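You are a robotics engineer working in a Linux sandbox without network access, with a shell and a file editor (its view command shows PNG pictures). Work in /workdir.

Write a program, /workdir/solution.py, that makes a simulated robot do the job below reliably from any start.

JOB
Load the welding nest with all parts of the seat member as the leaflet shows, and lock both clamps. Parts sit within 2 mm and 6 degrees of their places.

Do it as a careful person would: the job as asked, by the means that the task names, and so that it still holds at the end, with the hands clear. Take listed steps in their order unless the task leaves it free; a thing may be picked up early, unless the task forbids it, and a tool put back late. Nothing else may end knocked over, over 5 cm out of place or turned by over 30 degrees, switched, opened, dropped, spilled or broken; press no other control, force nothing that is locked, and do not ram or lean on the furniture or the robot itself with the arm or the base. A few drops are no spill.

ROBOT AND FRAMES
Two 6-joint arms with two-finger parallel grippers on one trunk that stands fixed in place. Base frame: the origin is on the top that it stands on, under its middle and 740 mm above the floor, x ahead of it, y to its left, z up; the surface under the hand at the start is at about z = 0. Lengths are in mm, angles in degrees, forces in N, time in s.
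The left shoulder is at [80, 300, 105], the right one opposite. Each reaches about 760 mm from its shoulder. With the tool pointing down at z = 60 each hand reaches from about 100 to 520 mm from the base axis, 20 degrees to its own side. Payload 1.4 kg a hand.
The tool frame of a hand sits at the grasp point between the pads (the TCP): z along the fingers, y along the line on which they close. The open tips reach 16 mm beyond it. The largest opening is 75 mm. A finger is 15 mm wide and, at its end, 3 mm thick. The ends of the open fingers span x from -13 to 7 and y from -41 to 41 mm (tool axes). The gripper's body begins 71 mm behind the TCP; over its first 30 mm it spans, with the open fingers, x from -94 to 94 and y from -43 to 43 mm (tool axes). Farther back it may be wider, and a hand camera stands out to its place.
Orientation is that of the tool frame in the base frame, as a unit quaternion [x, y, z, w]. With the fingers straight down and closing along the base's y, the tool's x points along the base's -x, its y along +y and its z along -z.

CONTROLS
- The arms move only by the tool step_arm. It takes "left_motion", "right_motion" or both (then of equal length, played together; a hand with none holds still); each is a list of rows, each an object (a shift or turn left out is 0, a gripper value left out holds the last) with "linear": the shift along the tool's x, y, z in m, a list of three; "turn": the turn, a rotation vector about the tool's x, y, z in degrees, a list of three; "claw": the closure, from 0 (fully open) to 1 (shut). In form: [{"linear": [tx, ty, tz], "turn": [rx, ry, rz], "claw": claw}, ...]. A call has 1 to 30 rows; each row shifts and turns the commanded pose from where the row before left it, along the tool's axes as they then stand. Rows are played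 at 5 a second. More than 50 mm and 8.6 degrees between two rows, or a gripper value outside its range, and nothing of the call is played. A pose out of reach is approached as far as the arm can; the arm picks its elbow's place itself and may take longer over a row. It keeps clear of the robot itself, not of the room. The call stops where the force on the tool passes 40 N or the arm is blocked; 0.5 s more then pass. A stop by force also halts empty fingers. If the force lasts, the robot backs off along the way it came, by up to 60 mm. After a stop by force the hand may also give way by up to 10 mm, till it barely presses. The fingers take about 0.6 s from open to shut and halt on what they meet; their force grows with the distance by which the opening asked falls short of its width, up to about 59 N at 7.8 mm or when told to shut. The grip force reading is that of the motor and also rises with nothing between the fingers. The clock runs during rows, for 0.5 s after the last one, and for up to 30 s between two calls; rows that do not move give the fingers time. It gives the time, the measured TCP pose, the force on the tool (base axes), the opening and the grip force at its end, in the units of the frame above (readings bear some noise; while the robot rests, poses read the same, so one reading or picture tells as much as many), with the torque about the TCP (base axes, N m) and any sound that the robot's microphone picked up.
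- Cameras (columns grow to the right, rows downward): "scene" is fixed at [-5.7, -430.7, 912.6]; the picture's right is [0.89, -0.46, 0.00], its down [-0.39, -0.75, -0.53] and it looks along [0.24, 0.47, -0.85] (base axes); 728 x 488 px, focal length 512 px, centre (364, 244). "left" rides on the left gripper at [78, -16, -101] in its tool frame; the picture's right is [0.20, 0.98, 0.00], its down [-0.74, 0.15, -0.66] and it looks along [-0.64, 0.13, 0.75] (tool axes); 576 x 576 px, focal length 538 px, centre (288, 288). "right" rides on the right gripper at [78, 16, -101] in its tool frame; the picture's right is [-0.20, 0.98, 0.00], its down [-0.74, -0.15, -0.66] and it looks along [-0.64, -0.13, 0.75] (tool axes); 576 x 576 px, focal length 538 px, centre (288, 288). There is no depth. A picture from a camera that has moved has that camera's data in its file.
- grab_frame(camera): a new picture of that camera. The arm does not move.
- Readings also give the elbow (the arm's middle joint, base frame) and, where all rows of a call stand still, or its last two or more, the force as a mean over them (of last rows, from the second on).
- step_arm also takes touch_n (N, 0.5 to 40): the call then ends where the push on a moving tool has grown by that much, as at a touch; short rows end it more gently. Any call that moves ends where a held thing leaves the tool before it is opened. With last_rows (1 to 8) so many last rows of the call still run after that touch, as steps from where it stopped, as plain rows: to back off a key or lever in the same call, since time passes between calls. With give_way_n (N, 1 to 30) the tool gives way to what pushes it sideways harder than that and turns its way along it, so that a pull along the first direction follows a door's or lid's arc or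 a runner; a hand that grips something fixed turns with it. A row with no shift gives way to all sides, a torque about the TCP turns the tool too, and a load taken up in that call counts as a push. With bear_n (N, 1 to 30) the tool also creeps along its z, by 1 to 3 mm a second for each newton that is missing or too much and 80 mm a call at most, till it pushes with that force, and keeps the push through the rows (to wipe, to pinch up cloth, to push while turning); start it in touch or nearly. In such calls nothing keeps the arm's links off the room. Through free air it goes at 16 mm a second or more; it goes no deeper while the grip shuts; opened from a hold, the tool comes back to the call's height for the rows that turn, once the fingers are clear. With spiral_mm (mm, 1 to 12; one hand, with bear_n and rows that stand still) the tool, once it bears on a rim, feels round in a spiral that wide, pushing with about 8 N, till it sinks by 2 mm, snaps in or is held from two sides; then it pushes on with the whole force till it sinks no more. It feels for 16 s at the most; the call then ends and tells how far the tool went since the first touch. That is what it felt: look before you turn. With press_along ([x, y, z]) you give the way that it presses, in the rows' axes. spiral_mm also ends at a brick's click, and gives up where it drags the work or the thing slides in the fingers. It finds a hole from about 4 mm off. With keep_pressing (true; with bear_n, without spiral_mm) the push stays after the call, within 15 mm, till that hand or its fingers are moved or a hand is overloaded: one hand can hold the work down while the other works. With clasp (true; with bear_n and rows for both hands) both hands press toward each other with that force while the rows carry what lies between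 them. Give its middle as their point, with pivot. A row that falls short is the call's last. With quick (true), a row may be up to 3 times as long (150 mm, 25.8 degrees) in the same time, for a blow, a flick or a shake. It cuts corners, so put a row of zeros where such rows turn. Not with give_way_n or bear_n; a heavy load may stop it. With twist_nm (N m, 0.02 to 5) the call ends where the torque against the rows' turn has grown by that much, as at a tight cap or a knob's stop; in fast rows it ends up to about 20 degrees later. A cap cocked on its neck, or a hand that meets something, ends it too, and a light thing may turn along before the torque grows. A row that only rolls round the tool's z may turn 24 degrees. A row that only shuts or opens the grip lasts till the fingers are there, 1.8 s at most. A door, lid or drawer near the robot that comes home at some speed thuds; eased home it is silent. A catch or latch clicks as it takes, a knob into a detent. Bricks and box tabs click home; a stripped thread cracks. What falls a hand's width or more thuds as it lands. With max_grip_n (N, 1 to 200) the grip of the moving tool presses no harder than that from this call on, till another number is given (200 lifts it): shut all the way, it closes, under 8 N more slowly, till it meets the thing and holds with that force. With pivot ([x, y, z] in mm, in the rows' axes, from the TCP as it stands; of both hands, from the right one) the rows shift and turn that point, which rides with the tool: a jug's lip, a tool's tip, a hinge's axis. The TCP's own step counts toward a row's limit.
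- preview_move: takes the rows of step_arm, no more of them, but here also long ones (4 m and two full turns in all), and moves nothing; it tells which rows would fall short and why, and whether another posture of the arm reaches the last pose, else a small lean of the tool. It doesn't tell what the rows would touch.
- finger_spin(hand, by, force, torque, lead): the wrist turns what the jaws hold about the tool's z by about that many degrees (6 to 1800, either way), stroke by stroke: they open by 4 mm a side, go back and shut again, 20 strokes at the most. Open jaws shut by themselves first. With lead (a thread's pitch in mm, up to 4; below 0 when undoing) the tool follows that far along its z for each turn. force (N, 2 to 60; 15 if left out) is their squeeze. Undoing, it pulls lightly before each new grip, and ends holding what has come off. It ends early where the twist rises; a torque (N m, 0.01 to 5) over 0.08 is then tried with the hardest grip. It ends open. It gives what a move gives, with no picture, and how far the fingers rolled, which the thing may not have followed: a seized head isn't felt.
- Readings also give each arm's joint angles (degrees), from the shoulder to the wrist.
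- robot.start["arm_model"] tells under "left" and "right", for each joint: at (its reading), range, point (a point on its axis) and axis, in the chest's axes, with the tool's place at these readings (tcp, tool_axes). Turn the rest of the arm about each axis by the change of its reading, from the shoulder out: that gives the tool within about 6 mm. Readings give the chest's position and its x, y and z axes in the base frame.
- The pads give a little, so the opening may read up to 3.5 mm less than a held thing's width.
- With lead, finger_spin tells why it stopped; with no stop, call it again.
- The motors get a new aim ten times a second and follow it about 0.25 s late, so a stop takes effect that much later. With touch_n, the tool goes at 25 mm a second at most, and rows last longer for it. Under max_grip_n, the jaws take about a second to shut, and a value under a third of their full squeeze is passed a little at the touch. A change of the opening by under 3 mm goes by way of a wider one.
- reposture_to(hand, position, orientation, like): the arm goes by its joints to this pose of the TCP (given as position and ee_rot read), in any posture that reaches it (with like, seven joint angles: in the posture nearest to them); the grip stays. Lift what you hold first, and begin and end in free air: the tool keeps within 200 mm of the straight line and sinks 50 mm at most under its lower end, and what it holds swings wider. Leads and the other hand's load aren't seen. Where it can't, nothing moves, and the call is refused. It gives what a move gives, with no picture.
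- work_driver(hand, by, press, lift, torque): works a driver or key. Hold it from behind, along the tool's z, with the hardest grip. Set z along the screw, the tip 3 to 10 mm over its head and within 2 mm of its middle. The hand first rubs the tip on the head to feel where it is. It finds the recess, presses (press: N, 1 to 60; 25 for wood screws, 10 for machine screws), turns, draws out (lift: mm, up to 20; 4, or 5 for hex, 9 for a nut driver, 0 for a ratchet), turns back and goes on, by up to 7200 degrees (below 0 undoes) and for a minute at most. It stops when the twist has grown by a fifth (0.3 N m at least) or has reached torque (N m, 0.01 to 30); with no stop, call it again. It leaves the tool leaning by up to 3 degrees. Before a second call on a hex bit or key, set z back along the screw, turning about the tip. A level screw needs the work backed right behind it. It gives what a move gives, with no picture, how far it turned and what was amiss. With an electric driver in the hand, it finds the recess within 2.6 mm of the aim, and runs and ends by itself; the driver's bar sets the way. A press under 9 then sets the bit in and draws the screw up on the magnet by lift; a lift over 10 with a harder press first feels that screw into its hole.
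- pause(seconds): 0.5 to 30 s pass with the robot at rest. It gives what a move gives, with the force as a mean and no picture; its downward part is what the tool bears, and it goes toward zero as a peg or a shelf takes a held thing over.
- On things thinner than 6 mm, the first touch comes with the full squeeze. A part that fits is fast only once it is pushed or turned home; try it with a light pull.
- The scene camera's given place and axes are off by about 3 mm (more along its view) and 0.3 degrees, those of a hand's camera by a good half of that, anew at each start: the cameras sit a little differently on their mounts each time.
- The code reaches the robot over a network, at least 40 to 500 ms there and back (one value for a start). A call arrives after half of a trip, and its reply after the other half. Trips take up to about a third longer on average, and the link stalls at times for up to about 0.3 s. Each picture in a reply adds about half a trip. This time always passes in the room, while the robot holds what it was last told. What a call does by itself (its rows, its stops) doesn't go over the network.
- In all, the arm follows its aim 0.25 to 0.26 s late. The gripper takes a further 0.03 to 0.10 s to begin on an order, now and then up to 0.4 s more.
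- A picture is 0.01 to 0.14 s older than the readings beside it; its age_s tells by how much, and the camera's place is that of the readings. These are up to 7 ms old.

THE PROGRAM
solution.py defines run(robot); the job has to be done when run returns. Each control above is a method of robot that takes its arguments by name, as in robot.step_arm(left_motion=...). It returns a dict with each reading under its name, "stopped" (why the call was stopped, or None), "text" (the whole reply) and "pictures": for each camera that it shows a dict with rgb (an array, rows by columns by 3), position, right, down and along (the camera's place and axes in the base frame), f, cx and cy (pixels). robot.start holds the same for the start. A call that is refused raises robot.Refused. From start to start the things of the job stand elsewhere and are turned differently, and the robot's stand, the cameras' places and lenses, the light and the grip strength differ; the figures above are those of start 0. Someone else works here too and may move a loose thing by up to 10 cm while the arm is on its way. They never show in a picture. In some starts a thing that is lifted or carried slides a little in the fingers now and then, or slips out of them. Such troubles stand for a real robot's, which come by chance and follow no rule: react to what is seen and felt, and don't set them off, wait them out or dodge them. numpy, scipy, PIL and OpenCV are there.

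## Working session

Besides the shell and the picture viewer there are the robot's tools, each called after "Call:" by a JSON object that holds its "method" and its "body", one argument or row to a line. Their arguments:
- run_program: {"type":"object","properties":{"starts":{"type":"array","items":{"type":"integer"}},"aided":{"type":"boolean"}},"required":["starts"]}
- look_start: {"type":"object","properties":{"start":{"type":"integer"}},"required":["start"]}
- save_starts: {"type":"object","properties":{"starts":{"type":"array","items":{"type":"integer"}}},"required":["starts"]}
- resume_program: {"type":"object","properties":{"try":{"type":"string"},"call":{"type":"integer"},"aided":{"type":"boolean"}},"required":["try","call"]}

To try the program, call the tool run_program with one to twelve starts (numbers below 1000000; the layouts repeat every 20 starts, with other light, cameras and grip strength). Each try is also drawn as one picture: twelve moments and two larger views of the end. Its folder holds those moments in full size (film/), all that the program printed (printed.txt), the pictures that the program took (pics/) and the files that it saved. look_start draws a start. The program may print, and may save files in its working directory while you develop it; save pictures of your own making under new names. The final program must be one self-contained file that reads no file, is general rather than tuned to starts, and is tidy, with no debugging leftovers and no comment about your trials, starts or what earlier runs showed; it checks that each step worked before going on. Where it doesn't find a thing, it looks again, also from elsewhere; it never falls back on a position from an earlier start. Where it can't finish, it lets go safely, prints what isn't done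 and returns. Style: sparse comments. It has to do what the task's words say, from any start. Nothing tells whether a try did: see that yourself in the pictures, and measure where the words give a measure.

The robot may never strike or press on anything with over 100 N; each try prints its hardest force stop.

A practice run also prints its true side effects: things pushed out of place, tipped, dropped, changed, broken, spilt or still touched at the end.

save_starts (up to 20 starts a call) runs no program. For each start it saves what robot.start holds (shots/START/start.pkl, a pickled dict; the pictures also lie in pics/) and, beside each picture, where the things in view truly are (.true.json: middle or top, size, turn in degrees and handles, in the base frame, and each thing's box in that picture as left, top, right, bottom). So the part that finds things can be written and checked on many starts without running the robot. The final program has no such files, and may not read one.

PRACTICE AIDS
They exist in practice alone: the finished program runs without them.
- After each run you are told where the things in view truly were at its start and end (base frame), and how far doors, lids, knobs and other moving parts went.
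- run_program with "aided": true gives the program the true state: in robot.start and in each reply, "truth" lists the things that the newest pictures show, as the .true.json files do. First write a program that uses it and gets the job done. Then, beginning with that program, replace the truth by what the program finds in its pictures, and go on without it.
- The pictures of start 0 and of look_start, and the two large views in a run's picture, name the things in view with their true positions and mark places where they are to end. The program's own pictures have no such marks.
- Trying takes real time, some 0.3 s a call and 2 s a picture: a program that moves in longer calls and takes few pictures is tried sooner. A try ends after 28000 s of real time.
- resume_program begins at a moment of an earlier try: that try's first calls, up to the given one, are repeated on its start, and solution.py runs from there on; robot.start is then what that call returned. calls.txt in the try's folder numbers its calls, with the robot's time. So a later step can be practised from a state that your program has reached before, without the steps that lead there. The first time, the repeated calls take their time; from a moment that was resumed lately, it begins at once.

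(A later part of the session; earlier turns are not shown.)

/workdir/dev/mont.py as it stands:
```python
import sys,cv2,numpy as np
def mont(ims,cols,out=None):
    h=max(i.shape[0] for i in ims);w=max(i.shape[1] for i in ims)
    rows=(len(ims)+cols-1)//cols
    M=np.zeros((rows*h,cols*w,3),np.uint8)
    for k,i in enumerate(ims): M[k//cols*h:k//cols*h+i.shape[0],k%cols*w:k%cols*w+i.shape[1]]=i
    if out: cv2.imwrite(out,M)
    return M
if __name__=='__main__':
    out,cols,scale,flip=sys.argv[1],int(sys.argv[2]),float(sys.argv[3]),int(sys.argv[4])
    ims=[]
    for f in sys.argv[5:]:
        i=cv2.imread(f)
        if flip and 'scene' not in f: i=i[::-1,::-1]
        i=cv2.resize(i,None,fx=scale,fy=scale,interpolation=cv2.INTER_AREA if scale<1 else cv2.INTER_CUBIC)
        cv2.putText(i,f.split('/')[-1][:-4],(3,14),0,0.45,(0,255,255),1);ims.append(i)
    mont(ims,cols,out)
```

```bash
cd /workdir; cat src/h_cell.py src/i_job.py
```

```text
# ---------------------------------------------------------------- the bench

IN_HAND = np.array([2.5, 0.5, 2.5, 0.7, 3.5, 1.0])
PLAY = np.array([1.0, 1.0, 1.5, 0.7, 0.7, 1.5])


def on_table(place, turn):
    return np.array([place, place, 0.2, 0.1, 0.1, turn])


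class Part(Thing):
    def __init__(self, estimate, kind):
        super().__init__(estimate, kind.body, None, np.zeros(6))
        self.kind, self.seat = kind, None

    def put(self, pose, spread, parent=None):
        super().put(pose, spread * (1, 1, 1, 1, 1, self.kind is not TUBE), parent)

    def loose(self):
        return self.base is not None and self.parent is None


class Clamp:
    def __init__(self, name, y, colour):
        self.name, self.y, self.body, self.angle = name, y, make_lever(colour), 98

    def local(self, angle=None):
        return frame(ry(self.angle if angle is None else angle), (72, self.y, 93))


class Bench:
    """The arms, the cameras and what is known of the things."""

    def __init__(self, robot):
        self.robot, self.estimate = robot, Estimate()
        self.arms = [Arm(robot, side, self.estimate) for side in ('left', 'right')]
        self.cameras = {arm.side: Thing(self.estimate, None, MOUNTS[arm.side], np.zeros(6), arm) for arm in self.arms}
        self.cameras['scene'] = Thing(self.estimate, None, View(robot.start['pictures']['scene']).pose,
                                      [3, 3, 6, 0.3, 0.3, 0.3])
        self.nest = Thing(self.estimate, NEST, None, np.zeros(6))
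        self.clamps = [Clamp('red clamp', 54, RED), Clamp('orange clamp', -54, ORANGE)]
        self.parts = [Part(self.estimate, kind) for kind in KINDS for _ in kind.seats]
        self.clutter = np.zeros((0, 3))
        self.dress_nest()

    def dress_nest(self, without=None):
        """Model the nest with its levers and the parts that sit in it."""
        self.nest.body = NEST
        for clamp in self.clamps:
            if clamp is not without:
                self.nest.body = self.nest.body.joined(clamp.body, clamp.local())
        for part in self.parts:
            if part.seat is not None and part is not without:
                self.nest.body = self.nest.body.joined(part.body, part.seat)

    def things(self, *without):
        apart = [part for part in self.parts if part.seat is None]
        return [thing for thing in [self.nest, *apart] if thing.base is not None and thing not in without]

    def room(self, arm, *without):
        other = self.other(arm)
        q = other.q if other.held else self.parking(other)
        clouds = [thing.cloud() for thing in self.things(arm.held, *without)]
        clouds += [capsule_cloud(*capsule) for capsule in [*TRUNK, other.column(), *other.links(q)]]
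        return Room(arm, [*clouds, self.clutter, apply(other.pose(q), make_hand(75, other.sign).cloud[::5])])

    def other(self, arm):
        return self.arms[arm is self.arms[0]]

    def parking(self, arm, swing=100):
        return np.r_[arm.sign * swing, PARKED]

    def park(self, arm, swing=100):
        if np.abs(arm.q - self.parking(arm, swing)).max() > 5:
            self.travel(arm, self.parking(arm, swing))

    def travel(self, arm, goal):
        if goal is None:
            raise Trouble('out of reach')
        hand = make_hand(round(arm.width), arm.sign)
        if arm.held:
            hand = hand.joined(arm.held.kind.hull, arm.held.local())
        arm.follow(self.room(arm).route(goal, hand), 28 if arm.held else 40)

    def look(self, name):
        camera = self.cameras[name]
        view = View(self.robot.grab_frame(camera=name)['pictures'][name], camera.pose())
        view.camera = camera
        for capsule in TRUNK:
            view.cover(capsule_cloud(*capsule))
        for arm in self.arms:
            own = arm.side == name
            hand = make_fingers(round(arm.width)) if own else make_hand(75, arm.sign)
            for solid in hand.solids:
                view.cover(apply(arm.pose(), solid.points), 5)
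            if own:
                view.blind[500:] = True
            for capsule in [arm.column()] + ([] if own else arm.links()):
                view.cover(capsule_cloud(*capsule))
        return view

    def observe(self, view, thing, least=0.5, **search):
        return self.estimate.observe(view, view.camera, thing, self.things(thing), least, **search)

    def find_fingers(self, arm):
        """Measure how the hand's camera sits on its mount."""
        view = View(self.robot.grab_frame(camera=arm.side)['pictures'][arm.side], MOUNTS[arm.side])
        view.blind[400:] = True
        fit = locate(view, make_fingers(round(arm.width)), np.eye(4), [1.5, 1.5, 1.5, 0.1, 0.1, 0.1])
        self.cameras[arm.side].base = inv(fit.pose) @ MOUNTS[arm.side]
        return fit
# ---------------------------------------------------------------- handling parts

class Grasp:
    """A tool pose in a part's frame. Only a square grasp will do for loading the nest."""

    def __init__(self, kind, turn, roll, pitch, along):
        skew = turn % kind.period % 180
        self.width = kind.width if not skew else 2 if kind is BRACKET else 22
        self.opening = min(75, self.width + 22)
        self.square = not (skew or roll or along)
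        self.cost = (pitch / 13) ** 2 + abs(roll) * (1 if kind is NUT else 0.5) + 6 * bool(skew) + abs(along) / 5
        T = shift(along, 0, 0) @ frame(rz(turn) @ rx(roll) @ ry(-pitch) @ DOWN, kind.hold)
        tips = [(x, s * self.width / 2, z) for x, z in ((7, 16), (-7, 16), (-13, 9), (-31, -14)) for s in (-1, 1)]
        floor = max(2, kind.tips - self.width * math.sin(math.radians(abs(roll))))
        self.pose = T @ shift(0, 0, (floor - apply(T, tips)[:, 2].min()) / T[2, 2])
        self.headroom = (floor - kind.body.high[2] - 8) / T[2, 2]


@functools.lru_cache(None)
def grasps(kind):
    turns = {BRACKET: (0, 90, 180, 270), NUT: (0, 15, 30, 45)}.get(kind, (0,))
    rolls = (0, 7, -7) if kind in (NUT, TUBE) else (0, 7, -7, 14, -14, 22, -22)
    pitches = (0, 8, -8, 16, -16, 24, -24, 32, -32, 38, -38, 44, -44)
    places = (0, 25, -25) if kind is STIFFENER else (0,)
    return sorted((Grasp(kind, *way) for way in itertools.product(turns, rolls, pitches, places)), key=lambda g: g.cost)


def back(T, distance):
    return T @ shift(0, 0, -distance)


def up(T, height):
    return shift(0, 0, height) @ T


def least(options):
    return min(options, key=lambda option: option[0])


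class Job(Bench):
    def table_effort(self, room, T, grasp):
        """The effort of working on the table with the tool at T, and how far to open the fingers for it."""
        options = []
        for opening in (grasp.opening, grasp.width + 12):
            effort = room.effort([T, back(T, grasp.headroom)], back(T, 65), make_hand(opening, room.arm.sign))
            options.append((effort + 3 * len(options), opening))
            if effort < 8:
                break
        return least(options)

    def take(self, room, kind, pose, grasp):
        """The least effort of a grasp over the turns that leave the part looking the same, and that turn."""
        return least((self.table_effort(room, pose @ turn @ grasp.pose, grasp)[0], turn) for turn in kind.turns)

    def give(self, room, kind, seat, tool):
        def effort(T):
            hand = make_hand(kind.width + 6, room.arm.sign)
            return room.effort([T, up(T, kind.rise + 5)], up(T, PIN_TOP + 22 - seat[2, 3]), hand)

        return least((effort(self.nest.pose() @ seat @ turn @ tool), seat @ turn) for turn in kind.turns)

    def gives(self, part, seat):
        """For each arm, the effort of loading with each square grasp, over the least of them."""
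        efforts = {}
        for room in (self.room(arm, part) for arm in self.arms):
            for grasp in grasps(part.kind):
                if grasp.square:
                    efforts[room.arm, grasp] = self.give(room, part.kind, seat, grasp.pose)[0] / 2 + grasp.cost
        easiest = min(efforts.values())
        if math.isinf(easiest):
            raise Trouble(f'the place of the {part.kind.name} is out of reach')
        return {way: effort - easiest for way, effort in efforts.items()}

    def plan(self, part, pose, gives, detour=30):
        """The effort, arm, grasp and turn with which to pick up a part, for the nest or else for a stop."""
        best, rooms = (math.inf, None, None, None), {arm: self.room(arm, part) for arm in self.arms}
        ways = [(min(gives.get((arm, grasp), math.inf), detour + grasp.cost), arm, grasp)
                for arm in self.arms for grasp in grasps(part.kind)]
        for cost, arm, grasp in sorted(ways, key=lambda way: way[0]):
            if cost + 1 >= best[0]:
                break
            effort, turn = self.take(rooms[arm], part.kind, pose, grasp)
            best = least([best, (cost + effort, arm, grasp, turn)])
        return best

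    def choose_stop(self, arm, grasp, gives):
        """Where to put the held part down so that it can be loaded from there."""
        part, room, best = arm.held, self.room(arm), (math.inf, None)
        grasp = copy.copy(grasp)
        grasp.pose = inv(part.local())
        for count, pose in enumerate(self.free_places(part, arm, min(gives, key=gives.get)[0])):
            effort, turn = self.take(room, part.kind, pose, grasp)
            if effort < best[0]:
                best = least([best, (effort + min(self.plan(part, pose, gives, math.inf)[0], 200), pose @ turn)])
            if best[0] < 8 + count or count > 80:
                break
        return best[1]

    def free_places(self, part, first, second):
        """Poses on the bare table, the handiest for both arms first."""
        cloud = self.room(first, part).cloud
        cloud = cloud[cloud[:, 2] < 200]
        grid = np.array(list(itertools.product(range(100, 520, 20), range(-560, 561, 20))), float)
        gaps = cKDTree(cloud[:, :2]).query(grid)[0]
        tall = cKDTree(cloud[cloud[:, 2] > 50, :2]).query(grid)[0]
        cost = sum(((norm(grid - arm.base[:2], 1) - 300) / 60) ** 2 for arm in (first, second))
        cost += 250 / (gaps + 1) + 400 / (tall + 1) + norm(grid - part.pose()[:2, 3], 1) / 300
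        tried = []
        for x, y in grid[np.argsort(cost)][:500]:
            for yaw in range(0, part.kind.period, 30):
                pose = frame(rz(yaw), (x, y, 0))
                flat = apply(inv(pose), cloud * (1, 1, 0) + (0, 0, 5))
                fresh = all(norm(np.subtract((x, y, 2 * yaw), old)) > 55 for old in tried)
                if fresh and part.kind.hull.distance(flat).min() > 18:
                    tried.append((x, y, 2 * yaw))
                    yield pose

    def sight(self, arm, part):
        view = self.look(arm.side)
        self.see_nest(view)
        if self.observe(view, part).score < 0.5:
            raise Trouble(f'the {part.kind.name} is not where it was')

    def see_nest(self, view):
        if len(Outline(view, self.nest.body, self.nest.pose(), [(t.body, t.pose()) for t in self.things(self.nest)])) > 60:
            return self.observe(view, self.nest, 0.45).score >= 0.45
        return False

    def pick(self, arm, part, turn, grasp, opening):
        kind = part.kind
        arm.open_to(opening)
        for distance, tolerance in ((grasp.headroom, 2.5), (3, 1.5)):
            T = back(part.pose() @ turn @ grasp.pose, distance)
            arm.move(T, 15)
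            arm.settle(T, tolerance)
            self.sight(arm, part)
        arm.settle(part.pose() @ turn @ grasp.pose, 0.8 if kind is NUT else 1.2)
        local = inv(arm.pose()) @ part.pose() @ turn
        arm.open_to(0)
        if not max(0.3, grasp.width - 6) < arm.width < grasp.width + (3 if grasp.square else 12):
            arm.open_to(opening)
            arm.move(back(arm.pose(), 60))
            raise Trouble(f'the fingers missed the {kind.name}')
        part.put(local, IN_HAND, arm)
        arm.held, arm.load = part, kind.mass
        arm.move(back(arm.pose(), 60), 15)
        self.check_hold(arm, IN_HAND if grasp.square else np.array([3, 3, 3, 6, 6, 6]))

    def check_hold(self, arm, spread=IN_HAND):
        part = arm.held
        view = self.look(arm.side)
        part.put(part.local(), spread, arm)
        if self.observe(view, part).score < 0.5:
            raise Trouble(f'the {part.kind.name} is not seen in the fingers')
        return self.see_nest(view)

    def let_go(self, arm, width, parent=None):
        part, pose = arm.held, arm.held.pose()
        arm.held, arm.load = None, 0.0
        arm.open_to(width)
        if parent:
            part.put(inv(parent.pose()) @ pose, PLAY, parent)
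        else:
            part.put(frame(rz(yaw_of(pose)), pose[:3, 3] * (1, 1, 0)), on_table(3, 3))

    def set_down(self, arm, pose):
        part = arm.held
        self.travel(arm, arm.joints_near(back(pose @ inv(part.local()), 60)))
        self.check_hold(arm)
        T = pose @ inv(part.local())
        arm.move(up(T, 8), 15)
        arm.settle(up(T, 6), 2.5, apply(part.local(), part.kind.hull.points))
        arm.move(up(T, -1), 5, False)
        self.let_go(arm, arm.width + 22)
        arm.move(back(T, 65))

    def insert(self, arm, seat):
        part = arm.held
        kind = part.kind

        def goal(height):
            return self.nest.pose() @ up(seat, height) @ inv(part.local())

        def holes():
            return apply(part.local(), kind.holes)

        def height():
            return (apply(inv(self.nest.pose() @ seat) @ part.pose(), kind.holes) - kind.holes)[:, 2].mean()

        self.travel(arm, arm.joints_near(goal(PIN_TOP + 22 - seat[2, 3])))
        self.check_hold(arm)
        for _ in range(4):
            arm.move(goal(kind.rise + 9), 12)
            arm.settle(goal(kind.rise + 7), 2.0, holes())
            self.check_hold(arm)
            arm.settle(goal(kind.rise + 4), 0.9, holes(), 10)
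            level = kind.rise + 4
            while level > -2:
                level = max(-2, level - (4 if level > kind.rise - 12 else 10))
                arm.move(goal(level), 8, level > kind.rise - 2)
                if height() > level + 7:
                    break
            if height() < 2.5:
                self.let_go(arm, kind.width + 9, self.nest)
                arm.move(up(arm.pose(), PIN_TOP + 15 - seat[2, 3]), 15)
                return
        raise Trouble(f'the {kind.name} does not go onto the pins')

    def check_seat(self, arm, part, seat):
        view = self.look(arm.side)
        part.put(seat, PLAY, self.nest)
        self.see_nest(view)
        self.observe(view, part)
        part.seat = seat
        self.dress_nest()

    def load(self, kind, seat):
        part = min((p for p in self.parts if p.kind is kind and p.loose()),
                   key=lambda p: norm((p.pose() - self.nest.pose() @ seat)[:2, 3]))
        gives = self.gives(part, seat)
        for _ in range(8):
            effort, arm, grasp, turn = self.plan(part, part.pose(), gives)
            if arm is None:
                raise Trouble(f'the {kind.name} cannot be grasped')
            self.park(self.other(arm))
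            expected = part.pose()
            opening = self.table_effort(self.room(arm, part), expected @ turn @ grasp.pose, grasp)[1]
            arm.open_to(opening)
            self.travel(arm, arm.joints_near(back(expected @ turn @ grasp.pose, 65)))
            self.sight(arm, part)
            now, opening = self.table_effort(self.room(arm, part), part.pose() @ turn @ grasp.pose, grasp)
            if norm(gap(expected, part.pose())) > 25 or now > effort + 15:
                continue
            self.pick(arm, part, turn, grasp, opening)
            if gives.get((arm, grasp), math.inf) < 30 + grasp.cost:
                effort, target = self.give(self.room(arm), kind, seat, inv(part.local()))
                if effort < math.inf:
                    self.insert(arm, target)
                    self.check_seat(arm, part, seat)
                    return
            self.set_down(arm, self.choose_stop(arm, grasp, gives))
        raise Trouble(f'the {kind.name} could not be loaded')

    def work(self):
        for arm in self.arms:
            self.find_fingers(arm)
            arm.follow([np.r_[arm.q[0], PARKED], self.parking(arm)], 40)
        self.survey()
        for kind in KINDS:
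            for seat in kind.seats:
                self.load(kind, seat)
        for arm in self.arms:
            self.park(arm)


def run(robot):
    Job(robot).work()
```

```bash
cd /workdir; cat dev/hooks.py dev/build.py dev/lib.py dev/fake.py
```

```text
# ================================================================ development hooks
import pickle,time,os,traceback
np.set_printoptions(precision=1,suppress=True,linewidth=200)
LOG=dict(moves=[],scenes=[],views=[]);CUR={'n':0,'truth':None,'clock':0,'k':0}
def P(*a): print(f"[{CUR['n']} t{CUR['clock']:.0f} c{time.process_time():.0f}]",*a,flush=True)
class Spy:
    def __init__(s,r): s.r=r;s.start=r.start;s.Refused=r.Refused
    def __getattr__(s,n):
        def f(**k):
            CUR['n']+=1;x=getattr(s.r,n)(**k);CUR['clock']=x.get('clock',CUR['clock'])
            if n=='grab_frame': CUR['truth']=x.get('truth')
            extra=[l for l in x['text'].split('\n') if l and not l.startswith(('left','right','chest','clock'))]
            if n!='grab_frame' and (x['stopped'] or extra): P('  REPLY',x['stopped'],extra)
            return x
        return f
def name_of(t): return t.kind.name.split()[-1] if hasattr(t,'kind') else 'nest' if len(t.body.solids)>8 else 'lever'
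def show(T): return np.r_[T[:3,3],rotvec(rz(-yaw_of(T))@T[:3,:3])[:2],yaw_of(T)]
def overlay(view,items,tag):
    im=(255*(view.rgb/255)**.75).astype(np.uint8)[...,::-1].copy()
    im[view.blind^ndimage.binary_erosion(view.blind)]=(255,100,0)
    for px,col in items:
        for u,v in np.rint(px).astype(int):
            if 0<=u<im.shape[1] and 0<=v<im.shape[0]: im[v,u]=col
    if view.width==view.height: im=im[::-1,::-1].copy()
    cv2.putText(im,tag,(3,14),0,.45,(0,255,255),1)
    os.makedirs('ov',exist_ok=True);cv2.imwrite(f"ov/{view.n:03d}.jpg",im,[cv2.IMWRITE_JPEG_QUALITY,93])
def wrapm(cls,name):
    def deco(f):
        old=getattr(cls,name,None);setattr(cls,name,lambda s,*a,**k:f(old,s,*a,**k))
    return deco
@wrapm(Bench,'look')
def _(old,s,name):
    v=old(s,name);v.n=CUR['n'];v.items=[];v.tag=str(v.n);v.truth=CUR['truth']
    LOG['views'].append(dict(n=v.n,name=name,pose=v.pose,blind=np.packbits(v.blind),truth=v.truth,q=[a.q for a in s.arms],w=[a.width for a in s.arms],tool=[a.pose() for a in s.arms],obs=[]));v.log=LOG['views'][-1]
    return v
@wrapm(Bench,'observe')
def _(old,s,view,thing,least=0.5,**k):
    before=thing.pose();cam=view.camera.pose();loc=thing.local();others=[(o.body,o.pose()) for o in s.things(thing)]
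    f=old(s,view,thing,least,**k);after=view.pose;view.pose=cam
    view.items.append((view.project(apply(f.pose,Outline(view,thing.body,f.pose,others,3).points)),(0,0,255) if f.score<least else (0,255,0) if thing is s.nest else (255,0,255)))
    view.tag+=f' {name_of(thing)} {f.score:.2f}';overlay(view,view.items,view.tag);view.pose=after
    view.log['obs'].append(dict(name=name_of(thing),score=f.score,count=f.count,cam=cam,before=before,fit=f.pose,held=isinstance(thing.parent,Arm)))
    extra=''
    if view.truth and hasattr(thing,'kind'):
        c=apply(thing.pose(),(thing.body.low+thing.body.high)/2);tr=[t for t in view.truth if t['name']==thing.kind.name]
        if tr and 'nest' in CUR:
            t=min(tr,key=lambda t:norm(t['centre']-c));extra=f"vs truth {apply(CUR['nest']@inv(s.nest.pose()),c)-t['centre']} tilt {t['tilt']}"
    if view.width==view.height or f.score<least or thing is s.nest: P(f'    see {name_of(thing)} {f.score:.2f} n{f.count} d',gap(before,f.pose),extra)
    return f
@wrapm(Arm,'follow')
def _(old,s,path,*a,**k):
    q0,a0=s.q,s.aim
    try: return old(s,path,*a,**k)
    finally:
        LOG['moves'].append(dict(n=CUR['n'],side=s.side,q0=q0,a0=a0,path=path,q=s.q,aim=s.aim,load=s.load,leads=s.leads.copy(),F=s.force,args=a))
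        if path[-1] is not None and CUR.get('verbose'):
            G=s.pose(path[-1]);T=s.pose();P('      at',T[:3,3],'err',T[:3,3]-G[:3,3],rotvec(T[:3,:3]@G[:3,:3].T),'F',s.force,'w',s.width)
@wrapm(Arm,'settle')
def _(old,s,T,tol,*a,**k):
    n=CUR['n'];v=CUR.get('verbose');CUR['verbose']=0;m=old(s,T,tol,*a,**k);CUR['verbose']=v;P(f"    settle {m:.1f}/{tol} in {CUR['n']-n}");return m
@wrapm(Arm,'open_to')
def _(old,s,w,*a,**k):
    r=old(s,w,*a,**k)
    if w==0: P('    width',s.width)
    return r
@wrapm(Grasp,'__init__')
def _(old,s,kind,*a): old(s,kind,*a);s.desc=a
@wrapm(Job,'plan')
def _(old,s,part,pose,gives,*a):
    r=old(s,part,pose,gives,*a);e,arm,grasp,turn=r[:4]
    if not a: P('  plan',name_of(part),show(pose),f'{e:.0f}',*([arm.side,grasp.desc,'q',arm.joints(pose@turn@grasp.pose),f'give {gives.get((arm,grasp),99):.0f}'] if arm else []))
    return r
@wrapm(Job,'choose_stop')
def _(old,s,*a):
    r=old(s,*a);P('  stop',None if r is None else show(r));return r
def traced(name,verbose=0):
    if not hasattr(Job,name): return
    @wrapm(Job,name)
    def _(old,s,*a,**k):
        P(name.upper(),*[getattr(x,'name',None) or getattr(x,'side','') for x in a]);v=CUR.get('verbose');CUR['verbose']=verbose
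        try: return old(s,*a,**k)
        except Trouble as e: P('  TROUBLE in',name,':',e);raise
        finally: CUR['verbose']=v
for n in('load','pick','set_down','recover','search'): traced(n)
for n in('insert','lock'): traced(n,1)
def true_pose(t,kind):
    R=rz(t['yaw']);return frame(R,(np.array(t['centre'])-R@(kind.body.low+kind.body.high)/2)*(1,1,0))
def truth_survey(s):
    seen=list(s.robot.start['truth']);LOG['truth']=seen
    for sw in(140,100):
        for a in s.arms: s.park(a,sw)
        v=s.look('scene');seen+=v.truth
    n=np.array([t for t in seen if t['name']=='red nest clamp'][0]['pivot'])-[72,54,93];CUR['nest']=shift(*n)
    s.nest.put(shift(*n),on_table(5,1));s.observe(v,s.nest,.4)
    rng=np.random.default_rng(0)
    for t in seen:
        for p in s.parts:
            if p.kind.name==t['name']:
                if p.base is None: p.put(nudge(true_pose(t,p.kind),rng.normal(size=6)*[2,2,0,0,0,2]),on_table(4,4));break
                if norm(p.base[:2,3]-t['centre'][:2])<20: break
    LOG['truth']=seen
if not hasattr(Job,'survey') or AIDED_SURVEY: Job.survey=truth_survey
_run=run
@wrapm(Bench,'__init__')
def _(old,s,r): CUR['job']=s;old(s,r)
def run(robot):
    for t in robot.start.get('truth') or []:
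        if t['name']=='red nest clamp': CUR['nest']=shift(*np.array(t['pivot'])-[72,54,93])
    try: (EXPERIMENT or _run)(Spy(robot))
    finally:
        j=CUR['job']
        for a in j.arms: P(a.side,'offsets',j.estimate.mean[a.offsets],'flex',10*j.estimate.mean[a.flex],'foot',j.estimate.mean[a.foot],'tip',j.estimate.mean[a.tip],'leads',a.leads.ravel())
        LOG['mean']=j.estimate.mean;LOG['nest']=j.nest.pose() if j.nest.base is not None else None
        pickle.dump(LOG,open('log.pkl','wb'))
import glob,sys
s='\n\n'.join(open(f).read() for f in sorted(glob.glob('/workdir/src/*.py')))
a=sys.argv[1:]
if 'final' not in a:
    s="import os\nos.environ['OPENBLAS_NUM_THREADS']='1'\n"+s+f"\nAIDED_SURVEY={'aided' in a}\nEXPERIMENT=None\n"+open('/workdir/dev/hooks.py').read()
    for x in a:
        if x.endswith('.py'): s+='\n'+open(x).read()
compile(s,'solution.py','exec');open('/workdir/solution.py','w').write(s);print(len(s.split('\n')),'lines')
import os
os.environ['OPENBLAS_NUM_THREADS']='1'
import glob,pickle,sys,json,time
for _f in sorted(glob.glob('/workdir/src/*.py')): exec(compile(open(_f).read(),_f,'exec'))
np.set_printoptions(precision=2,suppress=True,linewidth=190)
from mont import mont
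def draw(view,items,scale=1,others=(),gamma=0.7,spacing=3,flip=True):
    im=(255*(view.rgb/255)**gamma).astype(np.uint8)[...,::-1].copy()
    e=view.blind^ndimage.binary_erosion(view.blind); im[e]=(255,100,0)
    im=cv2.resize(im,None,fx=scale,fy=scale,interpolation=cv2.INTER_CUBIC)
    cols=[(0,255,0),(0,0,255),(255,0,255),(0,255,255),(255,255,0)]
    for k,(b,T) in enumerate(items):
        o=Outline(view,b,T,list(others)+[x for x in items if x[1] is not T],spacing)
        for u,v in (view.project(apply(T,o.points))+0.5)*scale:
            if 0<=u<im.shape[1] and 0<=v<im.shape[0]: im[int(v),int(u)]=cols[k%5]
    return im[::-1,::-1].copy() if flip and view.width==view.height else im
"""kinematic dry run without pictures"""
import sys,pickle
src=open('/workdir/solution.py').read();exec(src)
class Fake:
    class Refused(Exception): pass
    def __init__(s,n):
        s.start=pickle.load(open(f'/workdir/shots/{n}/start.pkl','rb'))
        s.start['truth']=sum([l['truth'] for l in pickle.load(open(f'/workdir/runs/006_start{n}/log.pkl','rb')) if l['tag']=='scene'],[])
        import json;s.start['truth']+=json.load(open(f'/workdir/shots/{n}/pics/000_scene.true.json'))['things']
        s.r=dict(s.start);s.A={h:Arm(s,h,Estimate()) for h in('left','right')};s.T={h:chain(a.q)[0] for h,a in s.A.items()}
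    def step_arm(s,**k):
        for h,a in s.A.items():
            for row in k.get(h+'_motion',[]):
                d=np.r_[1000*np.array(row.get('linear',[0,0,0])),row.get('turn',[0,0,0])];assert norm(d[:3])<50 and norm(d[3:])<8.6
                s.T[h]=nudge(s.T[h],d);assert a.leeway(unchain(s.T[h]))>-.5
                if 'claw' in row: s.r[h+'_width']=75*(1-row['claw']) or CUR['w']
            q=unchain(s.T[h]);g=a.sign;s.r[h+'_joint angles']=[-g*q[0],q[1],0,q[2]+90,q[3],90+g*q[4],-g*q[5]];s.r[h+'_position']=list(s.T[h][:3,3]+a.base)
        return {**s.r,'stopped':None,'text':''}
    def grab_frame(s,camera): return {**s.start,'stopped':None,'text':''}
Bench.observe=lambda s,v,t,*a,**k:Fit(t.pose(),1,1,100)
Job.see_nest=lambda *a:True
@wrapm(Job,'pick')
def _(old,s,arm,part,*a): CUR['w']=a[1].width;return old(s,arm,part,*a)
os.chdir('/workdir/tmp');run(Fake(int(sys.argv[1])))
```

```bash
cd /workdir; python3 dev/build.py aided; cat dev/mont.py
```

```text
1327 lines
import sys,cv2,numpy as np
def mont(ims,cols,out=None):
    h=max(i.shape[0] for i in ims);w=max(i.shape[1] for i in ims)
    rows=(len(ims)+cols-1)//cols
    M=np.zeros((rows*h,cols*w,3),np.uint8)
    for k,i in enumerate(ims): M[k//cols*h:k//cols*h+i.shape[0],k%cols*w:k%cols*w+i.shape[1]]=i
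    if out: cv2.imwrite(out,M)
    return M
if __name__=='__main__':
    out,cols,scale,flip=sys.argv[1],int(sys.argv[2]),float(sys.argv[3]),int(sys.argv[4])
    ims=[]
    for f in sys.argv[5:]:
        i=cv2.imread(f)
        if flip and 'scene' not in f: i=i[::-1,::-1]
        i=cv2.resize(i,None,fx=scale,fy=scale,interpolation=cv2.INTER_AREA if scale<1 else cv2.INTER_CUBIC)
        cv2.putText(i,f.split('/')[-1][:-4],(3,14),0,0.45,(0,255,255),1);ims.append(i)
    mont(ims,cols,out)
```

Call:
{"method": "run_program", "body": {
  "starts": [9],
  "aided": true
}}

```text
start 9: the program ran to its end; ended at 572 s after 455 calls; force stops 0; side effects: none; picture: runs/010_start9/film.png
truly, at the start (base frame, mm): narrow channel middle [183.0, 473.0, 9.0], turned -79.0 degrees; short stiffener middle [652.0, 426.0, 16.0], turned 156.0 degrees; flanged pressing middle [364.0, 489.0, 18.0], turned -93.0 degrees; crush tube middle [525.0, 95.0, 16.0], turned -152.0 degrees; seat bracket middle [155.0, 105.0, 15.0], turned -77.0 degrees; crush tube middle [301.0, -16.0, 16.0], turned -66.0 degrees; seat bracket middle [469.0, -127.0, 15.0], turned -67.0 degrees; yellow weld nut middle [381.0, -113.0, 5.0], turned -150.0 degrees; yellow weld nut middle [396.0, -12.0, 5.0], turned 109.0 degrees; yellow weld nut middle [95.0, -6.0, 5.0], turned 9.0 degrees; red nest clamp middle [417.0, 254.0, 106.0], turned to 98.0 degrees (shut -3.0, open 98.0); orange nest clamp middle [417.0, 146.0, 106.0], turned to 98.0 degrees (shut -3.0, open 98.0)
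truly, at the end (base frame, mm): narrow channel middle [315.0, 200.0, 39.0], turned 90.0 degrees; flanged pressing middle [315.0, 200.0, 48.0], turned 90.0 degrees; seat bracket middle [315.0, 142.0, 82.0], turned -90.0 degrees; seat bracket middle [315.0, 258.0, 82.0], turned 89.0 degrees; yellow weld nut middle [315.0, 172.0, 74.0], turned -60.0 degrees; yellow weld nut middle [315.0, 228.0, 74.0], turned -61.0 degrees; yellow weld nut middle [315.0, 120.0, 74.0], turned 60.0 degrees; yellow weld nut middle [315.0, 280.0, 74.0], turned -120.0 degrees
truly, parts that move: red nest clamp turns from -3 (shut) to 98 (open) degrees: 98 at the start, 98 to 98 on the way, 98 at the end; orange nest clamp turns from -3 (shut) to 98 (open) degrees: 98 at the start, 98 to 98 on the way, 98 at the end
K right    
[411 t518 c42]     settle 1.0/2.5 in 2
[412 t518 c42]     see nut 0.74 n108 d [-0.6  4.4  0.5  0.9 -0.8  1.6] vs truth [ 0.5  2.7 -1.8] tilt 0
[418 t524 c42]     settle 0.5/1.5 in 5
[419 t524 c43]     see nut 0.73 n119 d [ 0.8 -1.5  0.5 -0.7 -1.5 -0.3] vs truth [ 0.2  2.9 -1.8] tilt 0
[426 t530 c43]     settle 1.2/0.8 in 7
[427 t531 c43]     width 17.6
[429 t534 c43]     see nut 0.78 n82 d [-1.4 -0.6  0.7 -1.1  1.4  0.5] vs truth [-0.9  2.5 -1.9] tilt 1
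[429 t534 c43] INSERT right 
[430 t540 c43]       at [308.8 221.1 138.7] err [-3.9  1.9  8.6] [ 0.6 -0.3  0.5] F [-3.8 -7.4 -3.7] w 17.6
[431 t540 c43]     see nut 0.71 n84 d [-0.7 -0.1  0.2 -1.1  0.2 -0.1] vs truth [ 5.5 -5.5 -2.8] tilt 3
[431 t540 c43]     see nest 0.63 n833 d [ 8.4 -4.8 -3.3 -1.2 -0.2 -0.5] 
[432 t542 c43]       at [310.2 219.3 122.6] err [ 2.7 -2.5  7.6] [ 0.7 -0.2 -0.3] F [-0.3  1.   3.5] w 17.6
[433 t542 c43]     settle 1.1/2.0 in 1
[434 t542 c44]     see nut 0.72 n84 d [ 1.1 -0.1 -1.  -0.7  3.7  0.3] vs truth [-6.  -2.1 -0.7] tilt 1
[434 t542 c44]     see nest 0.54 n1157 d [-3.   0.3 -1.1 -0.   0.1  0.7] 
[444 t553 c44]     settle 1.8/0.9 in 10
[445 t554 c44]       at [307.9 216.5 103.3] err [-1.2 -2.6 -2.8] [-0.7  0.3 -0. ] F [4.  7.5 2. ] w 17.6
[446 t555 c44]       at [308.5 217.7 101. ] err [-1.3 -1.8 -2. ] [-0.6  0.3 -0. ] F [3.8 9.3 2.8] w 17.6
[447 t556 c44]       at [308.  216.9  98.2] err [-1.8 -2.6 -0.8] [-0.6  0.4 -0. ] F [3.6 9.1 3. ] w 17.6
[448 t557 c44]       at [307.5 216.7  93.5] err [-2.6 -2.6 -1.8] [-0.7  0.5  0.2] F [0.2 3.9 1.5] w 17.6
[449 t558 c44]       at [307.7 216.8  87.8] err [-1.9 -2.7  2.6] [-0.6  0.4  0. ] F [-0.6  1.5  3.6] w 17.6
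[450 t559 c44]       at [307.9 216.9  87.3] err [-1.8 -2.5  2.2] [-0.6  0.4  0. ] F [-1.9  2.5  6.9] w 17.6
[452 t562 c44]       at [314.6 220.5 124.6] err [1.5 2.4 2.6] [ 0.6 -0.3 -0. ] F [-5.1 -7.  -4.1] w 27.7
[453 t562 c45]     see nest 0.56 n912 d [ 1.3  1.4  0.2  0.2 -0.2  0.2] 
[453 t562 c45]     see nut 0.79 n105 d [-0.2  0.1  0.1  0.7 -0.9 -0.5] vs truth [-0.2  0.1 -1. ] tilt 0
[455 t572 c45] left offsets [ 0.4 -0.1  0.7  0.7 -1.  -1.3] flex [ 0.   0.5 -0.9  3.7  3.6  0. ] foot [ 4.3  2.1 -1.7] tip [-0.5 -0.1 -1.  -0.5  0.2 -0.1] leads [-0.7 -1.5 -1.2 -1.3 -1.  -0.9  0.5  1.3  0.9  1.9  1.3  0.9]
[455 t572 c45] right offsets [ 1.2 -0.7 -0.2 -1.7 -1.1  2.5] flex [0.  0.6 2.5 3.5 2.8 0. ] foot [-5.7 -2.1 -1.7] tip [0.1 0.1 0.2 0.7 0.1 0.1] leads [-0.6 -1.8 -1.4 -1.4 -0.9 -1.5  0.6  0.8  1.6  1.3  1.4  0.8]
```

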